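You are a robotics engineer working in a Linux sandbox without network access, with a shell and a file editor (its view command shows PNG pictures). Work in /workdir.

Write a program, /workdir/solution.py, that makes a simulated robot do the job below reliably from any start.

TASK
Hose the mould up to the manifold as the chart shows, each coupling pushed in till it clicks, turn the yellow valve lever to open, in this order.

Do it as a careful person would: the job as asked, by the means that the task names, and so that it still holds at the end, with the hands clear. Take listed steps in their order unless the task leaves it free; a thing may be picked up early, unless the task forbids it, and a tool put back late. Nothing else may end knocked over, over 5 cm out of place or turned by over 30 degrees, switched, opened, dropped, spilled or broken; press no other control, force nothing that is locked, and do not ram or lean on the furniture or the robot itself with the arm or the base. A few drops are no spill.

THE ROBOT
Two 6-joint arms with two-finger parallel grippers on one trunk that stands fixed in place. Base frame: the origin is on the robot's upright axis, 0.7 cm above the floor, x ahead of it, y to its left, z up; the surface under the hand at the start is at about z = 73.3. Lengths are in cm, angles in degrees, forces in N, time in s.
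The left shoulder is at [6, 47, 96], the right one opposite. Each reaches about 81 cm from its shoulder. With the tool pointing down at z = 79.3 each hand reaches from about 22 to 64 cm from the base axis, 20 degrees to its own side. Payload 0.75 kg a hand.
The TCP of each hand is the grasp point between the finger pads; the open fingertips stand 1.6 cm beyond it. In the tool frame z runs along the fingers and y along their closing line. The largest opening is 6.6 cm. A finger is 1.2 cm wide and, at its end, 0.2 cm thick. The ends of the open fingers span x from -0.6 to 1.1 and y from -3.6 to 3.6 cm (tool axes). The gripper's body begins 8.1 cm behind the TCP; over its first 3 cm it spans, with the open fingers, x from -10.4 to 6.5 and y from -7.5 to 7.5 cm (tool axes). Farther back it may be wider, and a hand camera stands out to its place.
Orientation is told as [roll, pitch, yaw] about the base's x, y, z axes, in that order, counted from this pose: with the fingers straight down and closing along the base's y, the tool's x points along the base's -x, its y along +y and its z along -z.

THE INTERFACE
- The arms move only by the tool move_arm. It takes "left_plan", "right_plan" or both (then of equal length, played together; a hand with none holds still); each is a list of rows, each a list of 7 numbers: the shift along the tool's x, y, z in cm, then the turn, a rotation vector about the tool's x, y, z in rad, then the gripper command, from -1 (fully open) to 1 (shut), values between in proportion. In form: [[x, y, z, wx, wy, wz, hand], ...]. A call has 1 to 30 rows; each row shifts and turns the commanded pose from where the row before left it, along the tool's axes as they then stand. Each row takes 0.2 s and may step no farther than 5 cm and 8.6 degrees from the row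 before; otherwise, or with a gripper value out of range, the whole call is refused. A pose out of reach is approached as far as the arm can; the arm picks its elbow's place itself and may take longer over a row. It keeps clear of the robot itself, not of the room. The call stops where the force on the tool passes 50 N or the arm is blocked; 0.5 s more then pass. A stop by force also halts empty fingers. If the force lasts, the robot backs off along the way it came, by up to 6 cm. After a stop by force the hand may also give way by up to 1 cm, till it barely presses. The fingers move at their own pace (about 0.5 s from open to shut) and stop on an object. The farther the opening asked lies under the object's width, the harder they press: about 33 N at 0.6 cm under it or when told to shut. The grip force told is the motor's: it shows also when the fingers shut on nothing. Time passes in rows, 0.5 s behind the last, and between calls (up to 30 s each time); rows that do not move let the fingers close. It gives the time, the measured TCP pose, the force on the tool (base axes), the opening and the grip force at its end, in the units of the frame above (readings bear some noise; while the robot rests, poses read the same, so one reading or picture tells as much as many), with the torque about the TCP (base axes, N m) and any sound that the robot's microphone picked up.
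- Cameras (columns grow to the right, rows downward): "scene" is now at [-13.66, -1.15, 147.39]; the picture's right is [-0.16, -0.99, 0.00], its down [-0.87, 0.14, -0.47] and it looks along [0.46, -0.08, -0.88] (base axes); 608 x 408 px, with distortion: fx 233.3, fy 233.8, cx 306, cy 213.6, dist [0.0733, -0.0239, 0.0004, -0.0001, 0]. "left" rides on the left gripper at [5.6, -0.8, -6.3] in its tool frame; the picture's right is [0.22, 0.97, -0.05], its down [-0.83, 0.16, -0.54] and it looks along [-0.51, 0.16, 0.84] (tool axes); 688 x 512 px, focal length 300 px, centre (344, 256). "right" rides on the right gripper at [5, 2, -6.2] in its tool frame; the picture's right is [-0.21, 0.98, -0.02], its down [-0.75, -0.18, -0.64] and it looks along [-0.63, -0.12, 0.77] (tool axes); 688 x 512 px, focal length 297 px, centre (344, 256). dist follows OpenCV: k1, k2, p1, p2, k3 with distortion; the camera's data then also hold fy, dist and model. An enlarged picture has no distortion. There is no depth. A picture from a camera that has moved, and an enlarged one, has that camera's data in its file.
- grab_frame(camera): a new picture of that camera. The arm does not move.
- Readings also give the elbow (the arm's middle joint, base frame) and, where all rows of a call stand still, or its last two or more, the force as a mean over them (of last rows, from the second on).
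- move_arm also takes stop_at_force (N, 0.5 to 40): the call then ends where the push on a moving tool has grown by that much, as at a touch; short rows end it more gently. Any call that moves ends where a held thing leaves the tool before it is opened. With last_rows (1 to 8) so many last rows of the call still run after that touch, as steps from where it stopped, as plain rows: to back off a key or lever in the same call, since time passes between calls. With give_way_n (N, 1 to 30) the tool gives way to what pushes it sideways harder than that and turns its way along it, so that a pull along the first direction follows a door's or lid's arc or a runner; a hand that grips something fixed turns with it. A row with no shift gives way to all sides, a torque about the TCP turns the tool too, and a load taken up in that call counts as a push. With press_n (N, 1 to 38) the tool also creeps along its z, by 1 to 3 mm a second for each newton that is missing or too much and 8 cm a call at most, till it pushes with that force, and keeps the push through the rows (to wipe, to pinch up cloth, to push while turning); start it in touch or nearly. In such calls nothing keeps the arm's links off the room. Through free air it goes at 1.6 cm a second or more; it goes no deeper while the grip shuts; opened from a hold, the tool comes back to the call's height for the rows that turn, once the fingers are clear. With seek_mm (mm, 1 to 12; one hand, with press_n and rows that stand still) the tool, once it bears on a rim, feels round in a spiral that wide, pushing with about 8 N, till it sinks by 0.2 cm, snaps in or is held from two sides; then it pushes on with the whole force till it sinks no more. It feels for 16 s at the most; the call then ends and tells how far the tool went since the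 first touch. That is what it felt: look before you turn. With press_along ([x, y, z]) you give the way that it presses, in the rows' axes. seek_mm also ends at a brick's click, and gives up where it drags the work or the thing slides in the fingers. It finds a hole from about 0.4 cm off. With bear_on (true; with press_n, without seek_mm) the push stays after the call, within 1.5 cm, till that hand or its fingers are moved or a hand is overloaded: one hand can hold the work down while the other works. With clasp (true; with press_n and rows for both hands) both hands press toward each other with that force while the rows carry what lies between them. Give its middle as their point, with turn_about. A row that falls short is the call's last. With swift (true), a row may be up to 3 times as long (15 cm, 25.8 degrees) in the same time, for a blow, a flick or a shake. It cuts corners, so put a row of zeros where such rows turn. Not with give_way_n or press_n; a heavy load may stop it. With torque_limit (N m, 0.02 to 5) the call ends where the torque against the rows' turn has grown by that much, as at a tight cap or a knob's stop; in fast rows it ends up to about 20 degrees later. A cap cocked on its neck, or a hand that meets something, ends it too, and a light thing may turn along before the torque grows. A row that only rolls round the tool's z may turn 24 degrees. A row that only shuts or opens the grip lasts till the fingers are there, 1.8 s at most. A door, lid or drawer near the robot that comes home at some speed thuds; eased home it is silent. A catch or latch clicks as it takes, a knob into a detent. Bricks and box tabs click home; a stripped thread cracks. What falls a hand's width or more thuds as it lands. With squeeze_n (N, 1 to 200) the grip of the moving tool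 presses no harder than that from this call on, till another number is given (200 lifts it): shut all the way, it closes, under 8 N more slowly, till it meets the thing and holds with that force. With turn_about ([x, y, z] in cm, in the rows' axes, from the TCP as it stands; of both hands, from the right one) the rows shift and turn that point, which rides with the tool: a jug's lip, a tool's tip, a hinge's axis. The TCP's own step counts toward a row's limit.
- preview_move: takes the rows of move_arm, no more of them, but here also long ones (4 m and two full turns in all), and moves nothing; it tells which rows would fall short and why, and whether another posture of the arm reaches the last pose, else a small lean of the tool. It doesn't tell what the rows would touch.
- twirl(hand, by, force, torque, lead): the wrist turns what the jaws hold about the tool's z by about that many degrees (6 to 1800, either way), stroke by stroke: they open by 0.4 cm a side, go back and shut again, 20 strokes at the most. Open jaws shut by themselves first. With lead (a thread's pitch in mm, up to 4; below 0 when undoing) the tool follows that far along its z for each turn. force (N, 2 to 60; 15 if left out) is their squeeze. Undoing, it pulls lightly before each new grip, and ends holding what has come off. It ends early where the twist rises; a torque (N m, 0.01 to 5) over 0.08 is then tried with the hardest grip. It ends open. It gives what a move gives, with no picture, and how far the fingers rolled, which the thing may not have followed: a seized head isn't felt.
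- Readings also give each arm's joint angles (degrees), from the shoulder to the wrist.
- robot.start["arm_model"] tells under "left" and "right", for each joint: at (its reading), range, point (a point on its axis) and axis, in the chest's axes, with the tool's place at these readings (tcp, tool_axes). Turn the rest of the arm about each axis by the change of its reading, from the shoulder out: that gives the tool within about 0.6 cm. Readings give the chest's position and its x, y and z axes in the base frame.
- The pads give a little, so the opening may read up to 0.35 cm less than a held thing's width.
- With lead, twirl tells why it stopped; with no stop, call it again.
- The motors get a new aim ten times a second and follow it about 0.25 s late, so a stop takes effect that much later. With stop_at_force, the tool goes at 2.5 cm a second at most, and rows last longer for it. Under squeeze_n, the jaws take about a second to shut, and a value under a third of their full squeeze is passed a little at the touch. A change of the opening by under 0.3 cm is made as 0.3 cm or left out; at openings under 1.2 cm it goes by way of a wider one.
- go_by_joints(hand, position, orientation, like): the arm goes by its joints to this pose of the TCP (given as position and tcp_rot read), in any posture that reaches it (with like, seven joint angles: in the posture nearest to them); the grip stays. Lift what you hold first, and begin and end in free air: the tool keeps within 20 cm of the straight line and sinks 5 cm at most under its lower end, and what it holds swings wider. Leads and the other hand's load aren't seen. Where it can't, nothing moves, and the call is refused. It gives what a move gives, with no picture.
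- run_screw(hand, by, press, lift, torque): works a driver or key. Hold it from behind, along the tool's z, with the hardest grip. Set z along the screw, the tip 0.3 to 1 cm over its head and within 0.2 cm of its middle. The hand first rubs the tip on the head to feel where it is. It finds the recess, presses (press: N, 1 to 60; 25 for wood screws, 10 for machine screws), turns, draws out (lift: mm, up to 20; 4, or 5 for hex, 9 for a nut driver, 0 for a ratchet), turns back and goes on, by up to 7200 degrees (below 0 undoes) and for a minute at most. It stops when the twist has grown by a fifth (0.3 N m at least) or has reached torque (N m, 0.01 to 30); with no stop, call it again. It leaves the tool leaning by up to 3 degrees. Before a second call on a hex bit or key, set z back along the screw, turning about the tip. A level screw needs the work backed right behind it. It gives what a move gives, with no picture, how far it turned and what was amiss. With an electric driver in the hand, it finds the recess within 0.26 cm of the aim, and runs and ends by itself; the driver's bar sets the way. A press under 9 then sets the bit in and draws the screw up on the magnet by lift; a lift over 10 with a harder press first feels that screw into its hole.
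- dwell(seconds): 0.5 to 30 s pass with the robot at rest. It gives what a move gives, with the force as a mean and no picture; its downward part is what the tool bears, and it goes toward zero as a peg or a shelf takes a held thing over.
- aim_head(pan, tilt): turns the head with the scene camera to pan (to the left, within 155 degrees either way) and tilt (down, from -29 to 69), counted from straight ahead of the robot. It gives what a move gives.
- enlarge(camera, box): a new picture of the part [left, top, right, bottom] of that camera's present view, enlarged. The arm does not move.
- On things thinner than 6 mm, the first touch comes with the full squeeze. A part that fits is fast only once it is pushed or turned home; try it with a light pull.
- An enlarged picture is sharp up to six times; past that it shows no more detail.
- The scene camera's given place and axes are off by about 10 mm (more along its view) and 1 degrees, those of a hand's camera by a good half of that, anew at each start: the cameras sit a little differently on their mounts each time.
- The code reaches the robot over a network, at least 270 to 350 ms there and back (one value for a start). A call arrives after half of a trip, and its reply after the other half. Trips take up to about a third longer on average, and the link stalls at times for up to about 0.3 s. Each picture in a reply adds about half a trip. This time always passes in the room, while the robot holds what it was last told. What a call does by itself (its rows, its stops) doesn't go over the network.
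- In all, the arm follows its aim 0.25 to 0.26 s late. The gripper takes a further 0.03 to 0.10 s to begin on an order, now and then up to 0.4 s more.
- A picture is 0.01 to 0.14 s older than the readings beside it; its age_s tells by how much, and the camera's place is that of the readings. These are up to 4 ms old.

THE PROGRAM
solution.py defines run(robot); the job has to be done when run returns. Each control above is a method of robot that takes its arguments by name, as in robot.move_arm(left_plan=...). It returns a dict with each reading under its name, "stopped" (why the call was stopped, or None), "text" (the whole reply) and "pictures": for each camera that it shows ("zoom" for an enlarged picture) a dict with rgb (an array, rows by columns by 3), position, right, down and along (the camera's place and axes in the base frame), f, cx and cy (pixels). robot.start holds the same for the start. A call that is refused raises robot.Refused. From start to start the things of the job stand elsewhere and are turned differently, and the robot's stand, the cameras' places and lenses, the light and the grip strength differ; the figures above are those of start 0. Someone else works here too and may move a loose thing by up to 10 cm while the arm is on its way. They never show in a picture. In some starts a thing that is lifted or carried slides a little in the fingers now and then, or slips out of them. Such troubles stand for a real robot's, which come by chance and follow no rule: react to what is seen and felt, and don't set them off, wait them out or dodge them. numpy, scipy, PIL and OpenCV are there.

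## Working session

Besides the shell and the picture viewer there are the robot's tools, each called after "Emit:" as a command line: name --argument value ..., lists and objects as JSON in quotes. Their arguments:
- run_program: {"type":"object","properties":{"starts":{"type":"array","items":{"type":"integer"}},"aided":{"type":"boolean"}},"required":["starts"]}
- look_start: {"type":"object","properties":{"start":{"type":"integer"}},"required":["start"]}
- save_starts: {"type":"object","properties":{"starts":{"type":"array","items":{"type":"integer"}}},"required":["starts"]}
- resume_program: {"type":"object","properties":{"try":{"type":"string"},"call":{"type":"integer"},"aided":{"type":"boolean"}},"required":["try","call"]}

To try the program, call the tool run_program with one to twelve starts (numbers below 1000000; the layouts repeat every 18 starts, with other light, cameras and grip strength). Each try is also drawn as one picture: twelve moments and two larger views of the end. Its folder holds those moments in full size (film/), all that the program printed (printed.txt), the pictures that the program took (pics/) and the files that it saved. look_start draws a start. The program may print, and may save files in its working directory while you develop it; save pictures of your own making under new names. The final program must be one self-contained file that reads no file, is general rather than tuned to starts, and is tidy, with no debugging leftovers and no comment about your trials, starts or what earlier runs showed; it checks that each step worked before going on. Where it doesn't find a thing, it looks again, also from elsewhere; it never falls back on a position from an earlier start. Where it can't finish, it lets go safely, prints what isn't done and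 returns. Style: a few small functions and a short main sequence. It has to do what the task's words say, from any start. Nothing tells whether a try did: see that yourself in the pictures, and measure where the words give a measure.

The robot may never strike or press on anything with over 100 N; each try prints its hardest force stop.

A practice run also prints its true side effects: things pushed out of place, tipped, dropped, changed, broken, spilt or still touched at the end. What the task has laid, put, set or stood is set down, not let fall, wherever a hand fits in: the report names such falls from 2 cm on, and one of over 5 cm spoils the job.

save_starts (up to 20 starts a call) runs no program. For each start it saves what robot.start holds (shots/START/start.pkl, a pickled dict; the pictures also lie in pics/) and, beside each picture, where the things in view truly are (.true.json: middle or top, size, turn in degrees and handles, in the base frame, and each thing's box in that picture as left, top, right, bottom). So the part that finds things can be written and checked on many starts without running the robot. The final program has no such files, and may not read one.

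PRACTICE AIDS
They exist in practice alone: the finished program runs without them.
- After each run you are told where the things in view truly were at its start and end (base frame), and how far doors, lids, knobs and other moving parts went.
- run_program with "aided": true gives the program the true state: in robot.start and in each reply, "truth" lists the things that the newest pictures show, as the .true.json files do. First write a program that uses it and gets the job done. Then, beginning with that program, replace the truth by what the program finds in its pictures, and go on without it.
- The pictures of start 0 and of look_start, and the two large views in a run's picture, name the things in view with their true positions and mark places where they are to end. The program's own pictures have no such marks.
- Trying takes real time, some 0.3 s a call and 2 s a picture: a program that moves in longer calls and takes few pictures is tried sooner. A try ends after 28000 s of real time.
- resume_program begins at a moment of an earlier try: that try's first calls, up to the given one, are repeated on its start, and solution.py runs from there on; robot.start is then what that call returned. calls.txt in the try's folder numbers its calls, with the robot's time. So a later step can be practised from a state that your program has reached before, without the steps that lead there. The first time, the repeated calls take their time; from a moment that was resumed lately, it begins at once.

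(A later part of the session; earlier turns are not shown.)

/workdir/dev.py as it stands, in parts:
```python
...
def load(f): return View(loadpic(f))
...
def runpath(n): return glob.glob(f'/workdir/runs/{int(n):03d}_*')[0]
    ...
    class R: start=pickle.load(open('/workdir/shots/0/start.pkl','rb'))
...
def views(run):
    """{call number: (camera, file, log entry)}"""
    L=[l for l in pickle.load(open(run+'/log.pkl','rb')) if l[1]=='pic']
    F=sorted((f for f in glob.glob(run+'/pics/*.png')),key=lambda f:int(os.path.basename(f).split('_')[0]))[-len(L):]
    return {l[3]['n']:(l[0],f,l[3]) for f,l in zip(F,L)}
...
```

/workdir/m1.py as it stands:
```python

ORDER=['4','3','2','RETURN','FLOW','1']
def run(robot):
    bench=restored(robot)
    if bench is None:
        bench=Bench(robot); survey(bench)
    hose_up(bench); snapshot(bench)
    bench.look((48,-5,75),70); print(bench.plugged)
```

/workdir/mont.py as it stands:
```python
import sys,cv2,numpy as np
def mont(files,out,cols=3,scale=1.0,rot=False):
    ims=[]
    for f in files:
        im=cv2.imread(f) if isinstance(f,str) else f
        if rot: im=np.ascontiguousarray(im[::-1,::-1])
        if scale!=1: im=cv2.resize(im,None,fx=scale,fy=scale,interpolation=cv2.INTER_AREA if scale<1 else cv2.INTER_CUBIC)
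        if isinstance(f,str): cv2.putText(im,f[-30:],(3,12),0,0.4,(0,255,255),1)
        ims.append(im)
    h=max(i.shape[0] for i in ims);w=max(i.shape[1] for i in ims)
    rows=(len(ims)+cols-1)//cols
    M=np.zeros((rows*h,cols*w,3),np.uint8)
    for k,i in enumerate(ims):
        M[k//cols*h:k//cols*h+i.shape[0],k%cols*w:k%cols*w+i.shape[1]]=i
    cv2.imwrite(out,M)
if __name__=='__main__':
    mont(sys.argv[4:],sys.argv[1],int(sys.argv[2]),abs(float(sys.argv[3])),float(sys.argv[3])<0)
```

View /workdir/tmp/m.png

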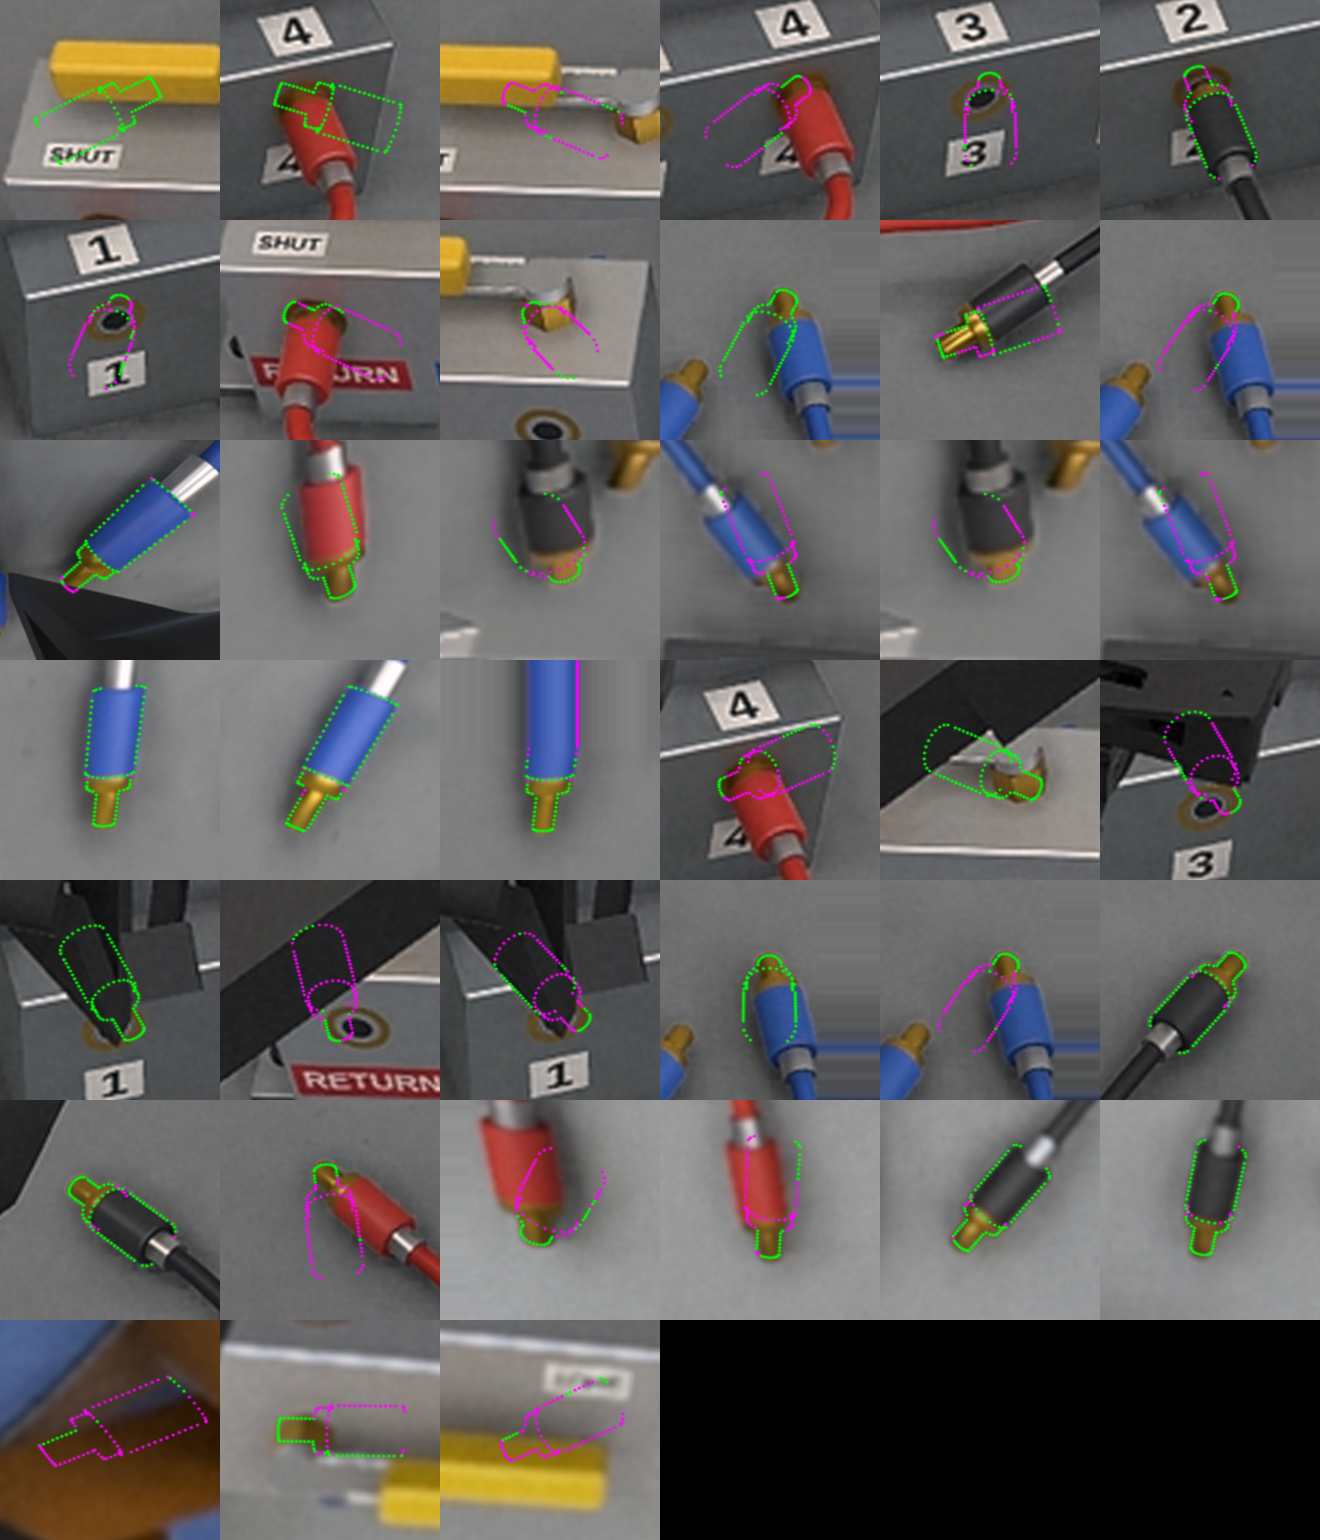

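```bash
cd /workdir && rm tmp/m.png; python - <<'EOF'
from dev import *
run=runpath(13); L=pickle.load(open(run+'/log.pkl','rb')); V=views(run)
for l in L:
    n=l[3]['n']
    if 104<=n<=116 or 363<=n<=373:
        if l[0]=='move_arm':
            s=list(l[2])[0][:-5]; R=np.array(l[2][s+'_plan']); print(n,s,len(R),norm(R[:,:3],axis=1).sum().round(1),l[3]['time'],l[3][s+'_position'],l[3][s+'_tcp_rot'],l[3][s+'_joint angles'],[k[:80] for k in l[3] if not k.startswith(('left_','right_','chest','head')) and k not in('text','time','truth','stopped','n','stops so far') and 'allow' not in k])
        else: print(n,l[0],V[n][1][-14:])
EOF
```

```text
104 left 5 2.0 203.8 [35.18, -5.53, 77.1] [1.2, -7.3, -24.9] [62.7, 62.3, 0.0, 42.7, -5.7, 70.0, 39.6] []
105 left 4 1.8 205.5 [34.92, -5.26, 75.11] [1.0, -7.3, -24.9] [62.8, 63.0, 0.0, 45.4, -5.7, 66.6, 39.9] []
106 left 1 0.0 206.8 [34.73, -5.23, 74.98] [1.3, -7.0, -25.0] [63.0, 63.1, 0.0, 45.2, -5.8, 67.1, 40.1] []
107 left 4 4.0 208.7 [34.54, -4.71, 77.13] [2.2, -6.0, -24.9] [63.0, 60.8, 0.0, 45.5, -5.8, 70.4, 39.9] []
108 left 26 75.7 210.8 [34.71, -4.84, 94.59] [1.5, -7.1, -22.8] [62.9, 58.5, 0.0, 16.5, -5.8, 100.6, 38.9] ['left hand out of reach, approached as far as the arm can']
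109 scene s/134_zoom.png
110 right 24 61.5 215.8 [34.39, -15.24, 97.83] [-1.9, -6.1, -36.0] [51.1, 15.2, 0.0, 85.7, -6.2, 80.7, 88.2] ['right hand out of reach, approached as far as the arm can']
111 right /137_right.png
112 right 21 21.0 218.3 [34.26, -15.35, 97.9] [-2.4, -6.1, -35.9] [51.2, 15.2, 0.0, 85.6, -6.3, 81.3, 88.2] ['right hand out of reach, approached as far as the arm can']
113 right 14 38.1 222.1 [28.55, -50.98, 103.13] [3.0, -0.2, 1.9] [-12.5, -24.1, 0.0, 119.3, 2.9, 85.4, -14.8] []
114 scene s/140_zoom.png
115 right 24 61.5 226.7 [34.25, -16.12, 94.64] [-1.2, -5.4, -35.3] [50.2, 14.8, 0.0, 92.5, -5.7, 73.5, 87.2] ['right hand out of reach, approached as far as the arm can']
116 right /142_right.png
363 right 1 0.0 729.4 [35.86, -29.66, 75.26] [1.6, -13.8, -4.7] [34.4, 22.4, 0.0, 130.9, -26.6, 16.6, 63.8] []
364 right 18 17.9 733.9 [37.92, -37.41, 90.07] [1.4, -9.7, 5.7] [17.0, -2.1, 0.0, 125.3, -0.7, 47.1, 11.6] []
365 right 15 43.1 737.8 [36.0, -60.63, 119.71] [2.1, 1.5, 8.1] [-25.0, 2.4, 0.0, 59.8, 1.0, 120.1, -32.6] []
366 scene s/413_zoom.png
367 scene s/414_zoom.png
368 right 15 36.3 743.5 [38.34, -38.12, 96.82] [2.4, -6.0, 14.9] [13.9, -5.4, 0.0, 114.4, 2.7, 65.1, -2.2] []
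369 right /417_right.png
370 right 11 5.6 747.3 [39.43, -37.27, 91.32] [2.3, -5.9, 16.6] [14.8, 1.3, 0.0, 118.0, 3.0, 54.9, -3.6] []
371 right /419_right.png
372 right 30 16.8 754.7 [33.72, -30.44, 77.04] [1.4, -7.8, 8.0] [32.0, 17.5, 0.0, 132.6, -4.9, 22.3, 28.3] []
373 right /421_right.png
```

```bash
cd /workdir && ls && wc -l src/*.py m1.py && cat src/a_geom.py src/b_view.py src/c_models.py
```

```text
ba0.py
ba1.py
ba2.py
ba3.py
ba3b.py
ba3c.py
ba4.py
base.py
build.sh
cal.py
dev.py
devwrap.py
e1.py
e10.py
e2.py
e3.py
e4.py
e5.py
e6.py
e7.py
e8.py
e9.py
idk.py
jl.py
jl2.py
kin.py
m1.py
mont.py
pics
plot.py
pv.py
runs
shots
solution.py
src
start0
t1.py
t2.py
t3.py
t4.py
tab.py
tmp
   73 src/a_geom.py
  143 src/b_view.py
  103 src/c_models.py
  139 src/d_find.py
  135 src/e_arm.py
  128 src/f_bench.py
  104 src/g_plan.py
  208 src/h_work.py
    8 m1.py
 1041 total
"""Hose the mould up to the manifold as the chart shows, then open the valve.

Lengths are in cm, poses are 4x4 matrices. A block's frame lies in the middle of its
row of ports, with x into the ports and z up. A coupling's frame lies in the middle
of its sleeve, with x toward its tip.
"""
from collections import namedtuple
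from itertools import combinations, permutations, product

import cv2
import numpy as np
from numpy.linalg import inv, norm
from scipy import ndimage
from scipy.optimize import least_squares
from scipy.spatial import KDTree
from scipy.spatial.transform import Rotation


class Failed(Exception):
    """A step did not work."""


# ---------------------------------------------------------------- geometry

def frame(position=(0, 0, 0), roll=0, pitch=0, yaw=0):
    pose = np.eye(4)
    pose[:3, :3] = Rotation.from_euler("xyz", [roll, pitch, yaw], degrees=True).as_matrix()
    pose[:3, 3] = position
    return pose


def twist(step):
    """The pose made of a shift and a rotation vector."""
    pose = np.eye(4)
    pose[:3, :3] = cv2.Rodrigues(np.asarray(step[3:], float))[0]
    pose[:3, 3] = step[:3]
    return pose


def untwist(pose):
    return np.r_[pose[:3, 3], Rotation.from_matrix(pose[:3, :3]).as_rotvec()]


def steps(poses):
    return np.array([untwist(inv(before) @ after) for before, after in zip(poses, poses[1:])])


def place(pose, points):
    return np.asarray(points, float) @ pose[:3, :3].T + pose[:3, 3]


def raised(pose, height):
    return frame((0, 0, height)) @ pose


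def unit(vectors):
    return vectors / (norm(vectors, axis=-1, keepdims=True) + 1e-9)


def heading(pose):
    return np.degrees(np.arctan2(pose[1, 0], pose[0, 0]))


def wrap(degrees):
    return (degrees + 180) % 360 - 180


def pointing(position, axis):
    """The frame at `position` with x along `axis` and y level."""
    x, y, z = unit(np.asarray(axis, float))
    return frame(position, 0, -np.degrees(np.arcsin(z)), np.degrees(np.arctan2(y, x)))


# ---------------------------------------------------------------- pictures

CHANNELS = {"brass": (0.3, 0.7, -1), "red": (1, -1, 0), "blue": (-1, 0, 1),
            "white": (0.3, 0.5, 0.2), "black": (-0.3, -0.5, -0.2)}

# Points on a thing's edges, the directions along and out of them, and the colour inside.
Outline = namedtuple("Outline", "points along outward colours")


class View:
    """A white-balanced picture with the pose of its camera."""

    def __init__(self, picture):
        rgb = np.asarray(picture["rgb"], np.float32)
        sample = rgb[::4, ::4].reshape(-1, 3)
        sample = sample[(sample.min(1) > 55) & (sample.max(1) < 245)]
        sample = sample[np.ptp(sample, axis=1) < 0.3 * sample.max(1)]
        if len(sample) > 100:
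            rgb = rgb / np.median(sample / sample.mean(1, keepdims=True), axis=0)
        self.rgb = rgb
        self.size = np.array(rgb.shape[1::-1])
        self.f, self.centre = picture["f"], np.array([picture["cx"], picture["cy"]])
        self.pose = np.eye(4)
        self.pose[:3] = np.transpose([picture[k] for k in ("right", "down", "along", "position")])

    def project(self, points):
        local = (np.asarray(points) - self.pose[:3, 3]) @ self.pose[:3, :3]
        return local[..., :2] / np.maximum(local[..., 2:], 0.1) * self.f + self.centre - 0.5

    def rays(self, pixels):
        flat = (np.asarray(pixels) + 0.5 - self.centre) / self.f
        return unit(np.concatenate([flat, np.ones_like(flat[..., :1])], -1) @ self.pose[:3, :3].T)

    def on_level(self, pixels, z):
        rays = self.rays(pixels)
        return self.pose[:3, 3] + rays * (z - self.pose[2, 3]) / np.minimum(rays[..., 2:], -1e-3)

    def scale(self, point):
        """Pixels to the cm at that point."""
        return self.f / max((point - self.pose[:3, 3]) @ self.pose[:3, 2], 1)

    def shows(self, pixels, margin=2):
        return np.all((pixels > margin) & (pixels < self.size - 1 - margin), axis=-1)

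    def sample(self, pixels, image=None):
        image = self.rgb if image is None else image
        if image.ndim == 3:
            return np.stack([self.sample(pixels, image[..., i]) for i in range(3)], -1)
        return ndimage.map_coordinates(image, [pixels[..., 1], pixels[..., 0]], order=1,
                                       mode="nearest")


def join(outlines):
    return Outline(*(np.concatenate(field) for field in zip(*outlines)))


def circle(middle, radius, colour, outward=1, axes=(1, 2), count=28):
    turn = np.linspace(0, 2 * np.pi, count, endpoint=False)
    plane = np.eye(3)[list(axes)]
    spokes = np.c_[np.cos(turn), np.sin(turn)] @ plane
    along = np.c_[-np.sin(turn), np.cos(turn)] @ plane
    return Outline(middle + radius * spokes, along, outward * spokes, np.full(count, colour))


def line(start, end, outward, colour, count=8):
    along = np.subtract(end, start)
    return Outline(start + np.linspace(0.1, 0.9, count)[:, None] * along,
                   np.tile(unit(along), (count, 1)), np.tile(outward, (count, 1)),
                   np.full(count, colour))


def rectangle(middle, size, colour, axes=(1, 2)):
    a, b = np.eye(3)[list(axes)] * np.reshape(size, (2, 1)) / 2
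    return join(line(middle + side - half, middle + side + half, unit(side), colour)
                for side, half in ((a, b), (-a, b), (b, a), (-b, a)))


def has_colour(rgb, colour):
    red, green, blue = np.moveaxis(rgb, -1, 0)
    top = rgb.max(-1) + 12
    if colour == "brass":
        return (green - blue > 0.2 * top) & (red > green) & (green - blue > 0.8 * (red - green))
    if colour == "red":
        return (red - green > 0.3 * top) & (green - blue < 0.45 * (red - green))
    if colour == "blue":
        return (blue - red > 0.3 * top) & (blue - green > 0.14 * top)
    return np.ptp(rgb, axis=-1) < 0.25 * top


def find_edges(view, pose, outline, reach):
    """Search across the outline; give the points found, their normals and pixels."""
    pixels = view.project(place(pose, outline.points))
    along, outward = (view.project(place(pose, outline.points + 0.02 * way)) - pixels
                      for way in (outline.along, outline.outward))
    normals = unit(along[:, ::-1] * [1, -1])
    normals *= np.sign(np.sum(normals * outward, axis=1, keepdims=True))
    across = np.arange(-np.ceil(reach) - 3, np.ceil(reach) + 3.1, 0.5)
    rgb = view.sample(pixels[:, None] + across[:, None] * normals[:, None])
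    level = np.einsum("nsc,nc->ns", rgb, np.array([CHANNELS[c] for c in outline.colours]))
    fall = -ndimage.gaussian_filter1d(level, 2, axis=1, order=1, mode="nearest") * 2
    inside = np.roll(rgb, 4, axis=1)
    fits = (fall >= np.roll(fall, 1, 1)) & (fall > np.roll(fall, -1, 1)) & (abs(across) <= reach)
    fits &= fall > 1.5 + 0.035 * inside.max(-1)
    for colour in set(outline.colours):
        fits[outline.colours == colour] &= has_colour(inside[outline.colours == colour], colour)
    best = np.argmax(fits * fall * (1 - 0.5 * (across / reach) ** 2), axis=1)
    rows = np.flatnonzero(fits.any(1) & view.shows(pixels, 4))
    before, peak, after = (fall[rows, best[rows] + k] for k in (-1, 0, 1))
    offset = across[best[rows]] + 0.25 * (before - after) / (before - 2 * peak + after)
    return rows, normals[rows], pixels[rows] + offset[:, None] * normals[rows]


def fit(view, pose, outline, reach, slack, prior=None):
    """Move `pose` till the outline lies on the picture's edges.

    `outline` may be a function of the camera's place in the thing's frame; `reach` is how
    far the search begins, and `slack` how far (cm, degrees) each freedom may be off
    `prior`. Gives the pose and, for each outline point, whether an edge lies on it.
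    """
    prior = pose if prior is None else prior
    stiffness = 4 / np.r_[slack[:3], np.radians(slack[3:])] ** 2
    step = untwist(inv(prior) @ pose)
    first = max(2.0, reach * view.scale(pose[:3, 3]))
    for span in [*np.geomspace(first, 2, 6), 2]:
        edges = outline(place(inv(pose), view.pose[:3, 3])) if callable(outline) else outline
        rows, normals, pixels = find_edges(view, pose, edges, span)

        def misses(step):
            shown = view.project(place(prior @ twist(step), edges.points[rows]))
            return np.sum((shown - pixels) * normals, axis=1)

        slope = np.transpose([misses(step + d) - misses(step) for d in 1e-4 * np.eye(6)]) * 1e4
        for _ in range(6):
            miss = misses(step)
            weighted = slope.T / ((0.3 * span) ** 2 + miss ** 2)
            step = step - np.linalg.solve(weighted @ slope + np.diag(stiffness),
                                          weighted @ miss + stiffness * step)
        pose = prior @ twist(step)
    hits = np.zeros(len(edges.points), bool)
    hits[rows] = abs(misses(step)) < 1.2
    return pose, hits


# ---------------------------------------------------------------- shapes of the things

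PORT_HEIGHT = 5.5
SLEEVE_RADIUS = 0.9
COLLAR, TIP = 1.73, 2.99
# Cylinders (from, to, radius, colour): tip, collar, sleeve, ferrule and hose.
COUPLING = [(COLLAR, TIP, 0.41, "brass"), (1.24, COLLAR, 0.805, "brass"),
            (-1.24, 1.24, SLEEVE_RADIUS, None), (-2.2, -1.24, 0.6, "white"),
            (-4.2, -2.2, 0.45, "white")]
# Left to right, as on the chart: the block of each port and its y there.
PORTS = {"RETURN": ("manifold", 3.2), "FLOW": ("manifold", -3.2), "1": ("mould", 8.4),
         "2": ("mould", 2.8), "3": ("mould", -2.8), "4": ("mould", -8.4)}

# Spots are (point, look, weight) and serve the coarse search; the outline serves the fit.
Shape = namedtuple("Shape", "spots outline")


def ring(y):
    return join([circle((0, y, 0), 1.048, "brass"), circle((0, y, 0), 0.753, "brass", -1),
                 circle((0, y, 0), 0.478, "black")])


def mould_shape():
    spots, edges = [((8.5, 0, 5.1), "light", -0.5)], []
    for y in (PORTS[name][1] for name in "1234"):
        spots += [((1.44, y, 2.04), "light", 1), ((0, y, -2.8), "light", 1), ((0, y, 0), "ring", 1)]
        edges += [ring(y), rectangle((0, y, -2.8), (2.02, 1.83), "white"),
                  rectangle((1.44, y, 2.04), (1.84, 2.02), "white", (0, 1))]
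    spots += [((1.44, y, 2.04), "light", -1) for y in (-5.6, 0, 5.6)]
    for radius, weight in ((1.9, 0.4), (4.2, -0.4)):
        disc = circle((8.5, 0, 5.1), radius, "white", axes=(0, 1), count=6)
        spots += [(point, "light", weight) for point in disc.points]
    return Shape(spots, join(edges))


def manifold_shape():
    spots, edges = [((2.7, y, 4.6), "brass", 1.5) for y in (0.7, 2, 3.3)], []
    spots += [((2.7, -3.2, 3), "ring", 1), ((1, 3.8, 2.1), "light", 1)]
    for y, colour in ((3.2, "red"), (-3.2, "blue")):
        spots += [((0, y + side, -2.8), colour, 1) for side in (-1.7, 0, 1.7)]
        spots += [((0, y, 0), "ring", 1)]
        edges += [ring(y), rectangle((0, y, -2.81), (5.4, 1.61), colour)]
    return Shape(spots, join(edges))


def fingers_shape():
    """The ends of the wide open fingers, in the hand's frame."""
    edges = []
    for side in (-1, 1):
        front, back = (0.05, 3.29 * side, -1.37), (-0.93, 3.29 * side, -1.37)
        edges += [line(front, (1.1, 3.575 * side, 1.63), (1, 0, 0), "black", 15),
                  line(back, front, (0, 0, -1), "black", 9),
                  line((-0.93, 3.49 * side, -1.37), (-1.34, 4.35 * side, 0.63), (-1, 0, 0),
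                       "black", 15)]
    edges = join(edges)
    spots = [(point - 0.25 * sign * out, "dark", sign) for sign in (-1, 1)
             for point, out in zip(edges.points[::3], edges.outward[::3])]
    return Shape(spots, edges)


SHAPES = {"mould": mould_shape(), "manifold": manifold_shape(), "fingers": fingers_shape()}


def entry(eye, points, part):
    """How far on the way from `eye` to each point a part is met (1 at the point)."""
    start, end, radius, _ = part
    way = points - eye
    a = np.sum(way[:, 1:] ** 2, axis=1) + 1e-9
    b = way[:, 1:] @ eye[1:]
    root = b * b - a * (eye[1:] @ eye[1:] - radius ** 2)
    ends = np.sort((np.array([start, end]) - eye[0]) / (way[:, :1] + 1e-9))
    first = np.maximum((-b - np.sqrt(abs(root))) / a, ends[:, 0])
    last = np.minimum((-b + np.sqrt(abs(root))) / a, ends[:, 1])
    return np.where((root > 0) & (first < last), first, np.inf)


def coupling_outline(colour, eye):
    """The edges of a coupling that show from `eye`."""
    parts = [(*part[:3], part[3] or colour) for part in COUPLING]
    seen = []
    for part in parts[:-2]:
        start, end, radius, shade = part
        edges = []
        for side in (-1, 1):
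            turn = np.arctan2(eye[2], eye[1]) + side * np.arccos(min(radius / norm(eye[1:]), 1))
            out = np.array([0, np.cos(turn), np.sin(turn)])
            edges.append(line(radius * out + (start, 0, 0), radius * out + (end, 0, 0), out, shade,
                              3 + int(4 * (end - start))))
            x = end if side > 0 else start
            rim = circle((x, 0, 0), radius, shade, count=24)
            near = rim.outward @ eye > radius
            rim.outward[near] = (side, 0, 0)
            edges.append([field[near != (side * (eye[0] - x) > 0)] for field in rim])
        edges = join(edges)
        clear = np.ones(len(edges.points), bool)
        for other in parts:
            if other is not part:
                met = entry(eye, edges.points + 0.03 * edges.outward, other)
                clear &= np.isinf(met) if other[3] == shade else met > 0.99
        seen.append([field[clear] for field in edges])
    return join(seen)
```

```bash
cd /workdir && cat src/d_find.py src/e_arm.py src/f_bench.py
```

```text
# ---------------------------------------------------------------- finding things

BENCH_MIDDLE = np.array([52.0, 0, 79])


def blur(image, sigma):
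    return cv2.GaussianBlur(image.astype(np.float32), (0, 0), sigma)


def look_map(view, look, sigma):
    """How much each part of the picture has that look, up to 1."""
    brightness = view.rgb.max(-1)
    if look == "light":
        level = np.log(view.rgb.min(-1) + 40)
        return np.clip((blur(level, sigma) - blur(level, 4 * sigma)) * 4, -0.3, 1)
    if look == "ring":
        return np.interp(look_map(view, "brass", sigma), [0, 0.15, 0.45, 0.7], [0, 1, 1, 0])
    if look == "dark":
        return blur(brightness < 0.62 * np.percentile(brightness, 75), sigma)
    match = has_colour(blur(view.rgb, 0.7), look)
    if look == "black":
        brightness = blur(brightness, sigma) + 5
        around = ndimage.grey_closing(brightness, int(25 * sigma) + 1)
        match = match * np.interp(brightness / around, [0.7, 0.9], [1, 0])
    return blur(match, sigma)


def grid(*spans):
    """All combinations of steps; a span is (half width, step)."""
    ticks = [np.arange(-round(half / step), round(half / step) + 1) * step for half, step in spans]
    return np.stack(np.meshgrid(*ticks, indexing="ij"), -1).reshape(-1, len(spans))


def search(view, spots, maps, places, yaws):
    """The level pose, out of these places and yaws, where the spots look most as they should."""
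    best = -np.inf, None
    for yaw in yaws:
        score = np.zeros(len(places))
        turn = frame(yaw=yaw)
        for point, look, weight in spots:
            pixels = np.rint(view.project(places + place(turn, point))).astype(int)
            shown = view.shows(pixels, 0)
            score[shown] += weight * maps[look][pixels[shown, 1], pixels[shown, 0]]
        if score.max() > best[0]:
            best = score.max(), frame(places[score.argmax()], yaw=yaw)
    return best


def coarse_pose(view, shape, places, yaws, grain=0.5):
    sigma = grain * view.scale(places.mean(0))
    maps = {look: look_map(view, look, sigma) for look in {spot[1] for spot in shape.spots}}
    return search(view, shape.spots, maps, places, yaws)[1]


def find_block(view, name, guess, span, tilt):
    """The pose of the mould or manifold near `guess`, or None."""
    shape = SHAPES[name]
    places = guess[:3, 3] + grid((span, 0.4), (span, 0.4), (span, 1)) @ view.pose[:3, :3].T
    pose = coarse_pose(view, shape, places, heading(guess) + np.arange(-9, 10, 3))
    outline = shape.outline
    if unit(place(inv(pose), view.pose[:3, 3]))[0] > -0.25:
        outline = Outline(*(field[outline.points[:, 0] > 0.1] for field in outline))
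    pose, hits = fit(view, pose, outline, 0.6, (3, 3, 3, tilt, tilt, 6))
    return pose if hits.mean() > 0.42 else None


def find_block_anywhere(view, name):
    places = BENCH_MIDDLE + grid((28, 0.7), (45, 0.7), (0, 1))
    for _ in range(3):
        guess = coarse_pose(view, SHAPES[name], places, range(-115, 116, 5), grain=0.6)
        pose = find_block(view, name, guess, 1, 1)
        if pose is not None:
            return pose
        places = places[norm(places - guess[:3, 3], axis=1) > 4]
    return None


def find_camera_mount(view):
    """The true pose of a hand's camera, given a view of its open fingers in the hand's frame."""
    shape = SHAPES["fingers"]
    places = grid((1.4, 0.1), (1.4, 0.1), (2.6, 0.2)) @ view.pose[:3, :3].T
    pose = coarse_pose(view, shape, places, [0], grain=0.08)
    pose, hits = fit(view, pose, shape.outline, 0.25, (2, 2, 2, 0.4, 0.4, 0.4))
    return inv(pose) @ view.pose if hits.mean() > 0.8 else None


def read_chart(view):
    """The ports of each hose, from the colour of the line under each of the chart's dots."""
    brass = has_colour(blur(view.rgb, 0.7), "brass")
    _, _, stats, dots = cv2.connectedComponentsWithStats(brass.astype(np.uint8))
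    width, height, area = stats[:, 2:].T
    dots = dots[(area > 12) & (area > 0.6 * width * height) & (width < 2 * height) & (width < 40)]
    dots = dots[np.argsort(dots[:, 0])]
    for first, last in combinations(dots, 2):
        along = last - first
        down = along[::-1] * [-1, 1]
        u, v = np.array([along, down]) @ (dots - first).T / (along @ along)
        row = dots[(abs(v) < 0.012) & (abs(u - 0.5) < 0.51)]
        if len(row) != len(PORTS):
            continue
        chart = {"blue": [], "black": [], "red": []}
        for port, dot in zip(PORTS, row):
            rgb = view.sample(dot + 0.06 * down + np.linspace(-0.04, 0.04, 41)[:, None] * along)
            ink = rgb[rgb.min(1).argmin()]
            chart[next((c for c in ("red", "blue") if has_colour(ink, c)), "black")].append(port)
        if all(len(ports) == 2 for ports in chart.values()):
            return chart
    return None


def blobs(mask, least):
    _, _, stats, middles = cv2.connectedComponentsWithStats(mask.astype(np.uint8))
    return middles[1:][stats[1:, 4] >= least]


def find_couplings(view, colour, height, leeway):
    """The couplings of that colour that lie about level near that height, the clearest first."""
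    sleeve = grid((0.6, 0.6), (0.55, 0.55), (0, 1))
    spots = [(point, colour, 1 / 9) for point in sleeve]
    spots += [((0, y, 0), colour, -0.15) for y in (-1.5, 1.5)]
    spots += [((x, 0, z), "brass", 0.35) for x, z in ((1.55, 0.75), (2.2, 0.3), (2.7, 0.1))]
    spots += [((-1.9, 0, 0.55), colour, -0.2), ((-3, 0, 0), colour, 0.2), ((0, 0, 0), "brass", -1)]
    eye = view.pose[:3, 3]
    scale = view.f / (1.25 * (eye[2] - height))
    maps = {look: look_map(view, look, 0.12 * scale) for look in (colour, "brass")}
    found = []
    for tip in view.on_level(blobs(maps["brass"] > 0.4, 0.25 * scale ** 2), height):
        places = tip + grid((3, 0.25), (3, 0.25), (0, 1))
        score, pose = search(view, spots, maps, places, range(0, 360, 12))
        if score < 1.1 or norm(tip - eye) > 2.2 * (eye[2] - height):
            continue
        pose, hits = fit(view, pose, lambda eye: coupling_outline(colour, eye), 0.45,
                         (5, 5, leeway, 0.1, 15, 20))
        filled = view.sample(view.project(place(pose, sleeve)), maps[colour]).mean()
        if hits.mean() > 0.55 and filled > 0.5:
            found.append((hits.mean(), pose))
    found = [pose for _, pose in sorted(found, key=lambda item: -item[0])]
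    return [pose for i, pose in enumerate(found)
            if all(norm(pose[:3, 3] - other[:3, 3]) > 1.5 for other in found[:i])]
# ---------------------------------------------------------------- the arms

OPEN = 6.6
JOINT_RANGES = np.array([[-120, -40, 18, -85, 10, -168], [120, 78.5, 152, 85, 120, 168]])
STIFFNESS = np.array([7000, 30000, 30000, 7500, 15000, 1000])  # of the joints, N cm a radian


def about_y(angle):
    c, s = np.cos(angle), np.sin(angle)
    return np.array([[c, 0, s], [0, 1, 0], [-s, 0, c]])


def about_z(angle):
    c, s = np.cos(angle), np.sin(angle)
    return np.array([[c, -s, 0], [s, c, 0], [0, 0, 1]])


class Arm:
    """One arm. Its hand's frame lies at the TCP: x away from the camera, z up the fingers."""

    def __init__(self, robot, side):
        self.robot, self.side, self.reply = robot, side, robot.start
        model = robot.start["arm_model"][side]
        points = np.array(model["point"])
        self.shoulder = points[1] + robot.start["chest position"]
        self.links = norm(np.diff([points[1], points[3], points[5], model["tcp"]], axis=0), axis=1)
        self.home = frame((27, np.sign(self.shoulder[1]) * 52, 108))
        self.offsets = np.zeros(6)  # true joint angles less the motors' angles
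        self.aim, self.jaws = self.pose(), OPEN
        self.given_mount = inv(self.aim) @ View(robot.start["pictures"][side]).pose
        self.mount = self.given_mount
        self.lead = np.zeros(6)  # how far the command has to run ahead of the hand
        self.sounds = []

    def __getitem__(self, reading):
        return self.reply[f"{self.side}_{reading}"]

    def angles(self):
        return self.joints(frame(self["position"], *self["tcp_rot"])) + self.offsets

    def pose(self):
        return self.pose_at(self.angles())

    def joints(self, pose):
        upper, fore, hand = self.links
        wrist = pose[:3, 3] + hand * pose[:3, 2] - self.shoulder
        far = norm(wrist)
        waist = np.arctan2(wrist[1], wrist[0])
        shoulder = np.arccos(wrist[2] / far) - np.arccos(
            np.clip((upper ** 2 + far ** 2 - fore ** 2) / (2 * upper * far), -1, 1))
        elbow = np.arccos(np.clip((far ** 2 - upper ** 2 - fore ** 2) / (2 * upper * fore), -1, 1))
        rest = (about_z(waist) @ about_y(shoulder + elbow)).T @ pose[:3, :3] * [-1, 1, -1]
        return np.array([waist, shoulder, elbow, np.arctan2(rest[1, 2], rest[0, 2]),
                         np.arccos(rest[2, 2]), np.arctan2(rest[2, 1], -rest[2, 0])])

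    def pose_at(self, joints):
        upper = about_z(joints[0]) @ about_y(joints[1])
        fore = upper @ about_y(joints[2])
        hand = fore @ about_z(joints[3]) @ about_y(joints[4]) @ about_z(joints[5])
        pose = np.eye(4)
        pose[:3, :3] = hand * [-1, 1, -1]
        pose[:3, 3] = self.shoulder + self.links @ [upper[:, 2], fore[:, 2], hand[:, 2]]
        return pose

    def spare(self, pose):
        """Degrees left before a joint leaves its useful range; below 0 out of reach."""
        return np.min((np.degrees(self.joints(pose)) - JOINT_RANGES) * [[1], [-1]])

    def path(self, start, goal, count):
        """Poses along the straight line, turned as the joints would turn them."""
        poses = [self.pose_at(joints)
                 for joints in np.linspace(self.joints(start), self.joints(goal), count + 1)]
        for pose, position in zip(poses, np.linspace(start[:3, 3], goal[:3, 3], count + 1)):
            pose[:3, 3] = position
        return poses

    def move(self, *poses, step=3.0, rest=1):
        """Lead the commanded pose through these poses, by so many cm a row."""
        rows = []
        for pose in poses:
            pose = self.pose_at(self.joints(pose) - self.offsets)
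            sizes = norm(steps(self.path(self.aim, pose, 8)).reshape(-1, 2, 3), axis=2) * [8, 190]
            rows += list(steps(self.path(self.aim, pose, int(sizes.max() / step) + 1)))
            self.aim = pose
        rows = [[*map(float, row * np.tile([-1, 1, -1], 2)), float(1 - 2 * self.jaws / OPEN)]
                for row in rows + [np.zeros(6)] * rest]
        for i in range(0, len(rows), 30):
            self.reply = self.robot.move_arm(**{f"{self.side}_plan": rows[i:i + 30]})
            if self.reply.get("heard"):
                self.sounds.append(self.reply["heard"])
                note('heard', self.reply["heard"])  #DEV
            if self.reply["stopped"]:
                self.aim = self.pose_at(self.angles() - self.offsets)
                raise Failed(self.reply["stopped"])

    def ease(self, pose, learn=0.0):
        """Glide to a near pose, and learn that share of the miss. Gives the miss.

        The joints stick and jump in small moves, but trail an even move always alike.
        """
        self.move(pose @ twist(self.lead), step=0.6)
        miss = untwist(inv(pose) @ self.pose())
        self.lead = self.lead - learn * miss
        return miss

    def press(self, pose, point, force):
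        """Command the joints so far past `pose` that the hand exerts that force at `point`."""
        joints = self.joints(pose @ twist(self.lead))
        local = place(inv(self.pose_at(joints)), point)
        levers = [(place(self.pose_at(joints + d), local) - point) * 1e4 for d in 1e-4 * np.eye(6)]
        self.move(self.pose_at(joints + levers @ force / STIFFNESS), step=0.6)

    def grip(self, width):
        self.jaws = width
        self.move()

    def look(self, point=None, width=None):
        """The camera's view, or its enlarged view of so many cm around a point."""
        camera = self.pose() @ self.mount
        view = take_view(self.robot, self.side, camera, point, width)
        view.pose = camera
        return view


def take_view(robot, name, camera, point, width):
    if point is None:
        return View(robot.grab_frame(camera=name)["pictures"][name])
    lens = View(robot.start["pictures"][name])
    lens.pose = camera
    half = lens.size / 2 * np.clip(width * lens.scale(point) / lens.size[0], 1 / 6, 0.95)
    middle = np.clip(lens.project(point), half, lens.size - half)
    box = [int(edge) for edge in np.r_[middle - half, middle + half]]
    return View(robot.enlarge(camera=name, box=box)["pictures"]["zoom"])


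# ---------------------------------------------------------------- the bench

class Bench:
    """What is known of the work, in one frame that both arms and the head camera share."""

    def __init__(self, robot):
        self.robot = robot
        self.arms = [Arm(robot, "left"), Arm(robot, "right")]
        self.blocks, self.chart, self.plugged = {}, None, set()
        self.head, self.head_fix = None, np.eye(4)

    def aim_head(self, pan, tilt):
        self.robot.aim_head(pan=pan, tilt=tilt)
        self.head = take_view(self.robot, "scene", None, None, None).pose

    def look(self, point, width):
        camera = self.head @ self.head_fix
        view = take_view(self.robot, "scene", camera, np.asarray(point, float), width)
        view.pose = camera
        return view

    def port(self, name):
        block, y = PORTS[name]
        return self.blocks[block] @ frame((0, y, 0))

    def top(self):
        return self.blocks["manifold"][2, 3] - PORT_HEIGHT


def first_found(what, attempts):
    for found in attempts:
        if found is not None:
            return found
    raise Failed(f"{what} was not found")


def overviews(bench):
    for pan, tilt, y, width in ((-4, 52, 5, 125), (15, 45, 25, 90), (-10, 48, -10, 90), (0, 50, 0, 150)):
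        bench.aim_head(pan, tilt)
        yield bench.look(BENCH_MIDDLE + (3, y, 0), width)


def finger_views(arm):
    for yaw in (0, 25, -25, 50, -50):
        arm.move(frame((32, arm.home[1, 3] * 0.55, 100), yaw=yaw), rest=2)
        view = arm.look()
        view.pose = arm.given_mount
        yield view


def viewpoints(arm, block, count):
    """Widely different poses, well above the work, from which the hand sees a block's ports."""
    poses = []
    for yaw, tilt, roll, far in product((0, -20, 20, -40, 40), (32, 22, 0), (0, -20, 20), (27, 34)):
        down = np.radians(tilt + 42 if tilt else 40)
        sight = arm.mount[:3, 3] * (1, -2 if tilt == 0 else 0, 1) + far * np.array([np.cos(down), 0, -np.sin(down)])
        pose = frame(block[:3, 3], roll, -tilt, heading(block) + yaw) @ frame(-sight)
        if arm.spare(pose) > 5 and pose[2, 3] > block[2, 3] + 10 and 28 < pose[0, 3] < 56:
            poses.append(pose)
    chosen = poses[:1]
    while 0 < len(chosen) < min(count, len(poses)):
        chosen.append(max(poses, key=lambda p: min(norm(p[:3, :3] - q[:3, :3]) for q in chosen)))
    return sorted(chosen, key=heading)


def solve_offsets(bench, sightings):
    """Fit the arms' joint offsets and the blocks' level poses to what the hands have seen."""
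    seen = dict(bench.blocks)

    def misfit(x):
        for arm, offsets in zip(bench.arms, x[:12].reshape(2, 6)):
            arm.offsets = np.radians(offsets)
        for (name, pose), step in zip(seen.items(), x[12:].reshape(2, 4)):
            bench.blocks[name] = frame(pose[:3, 3] + step[:3], yaw=heading(pose) + step[3])
        errors = [untwist(inv(bench.blocks[name]) @ arm.pose_at(angles + arm.offsets) @ relative)
                  for arm, angles, name, relative in sightings]
        misfit.e = np.array(errors)  #DEV
        return np.r_[np.ravel(errors / np.repeat([0.12, 0.01], 3)),
                     x / np.r_[[0.7, 0.7, 0.7, 3, 3, 3] * 2, [5] * 8]]

    misfit(least_squares(misfit, np.zeros(20), loss="soft_l1", f_scale=2).x)
    note('calib', len(sightings), np.sqrt((misfit.e**2).mean(0))*[1,1,1,57,57,57], *[np.degrees(a.offsets) for a in bench.arms], *bench.blocks.values())  #DEV
    return seen


def align_head(bench, view, seen):
    """Correct the head camera's pose so that it sees the blocks where the hands do."""
    def pixels(blocks):
        return np.ravel(np.concatenate([view.project(place(blocks[name], SHAPES[name].outline.points[::9]))
                                        for name in seen]))

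    def misfit(step):
        view.pose = bench.head @ twist(step)
        return np.r_[(pixels(bench.blocks) - wanted) / 0.5, step / np.repeat([1.5, 0.015], 3)]

    view.pose = bench.head
    wanted = pixels(seen)
    bench.head_fix = twist(least_squares(misfit, np.zeros(6)).x)
    note('head', bench.head_fix)  #DEV


def survey(bench):
    """Read the chart, find the blocks, and calibrate cameras and arms on them."""
    for arm in bench.arms:
        arm.mount = first_found("a finger", map(find_camera_mount, finger_views(arm)))
        arm.move(arm.home)
    bench.chart = first_found("the chart", map(read_chart, overviews(bench)))
    for view in overviews(bench):
        bench.blocks = {name: find_block_anywhere(view, name) for name in ("manifold", "mould")}
        if all(pose is not None for pose in bench.blocks.values()):
            break
    else:
        raise Failed("the mould or the manifold was not found")
    sightings = []
    for arm in bench.arms:
        for name, block in bench.blocks.items():
            for pose in viewpoints(arm, block, 4):
                arm.move(pose, rest=3)
                found = find_block(arm.look(block[:3, 3], 36), name, block, 5, 8)
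                note('sight', arm.side, name, arm.pose(), found)  #DEV
                if found is not None:
                    sightings.append((arm, arm.angles(), name, inv(arm.pose()) @ found))
        arm.move(frame((0, 0, 8)) @ arm.pose(), arm.home)
        if sum(sighting[0] is arm for sighting in sightings) < 2:
            raise Failed(f"the {arm.side} hand does not see the ports")
    align_head(bench, view, solve_offsets(bench, sightings))
```

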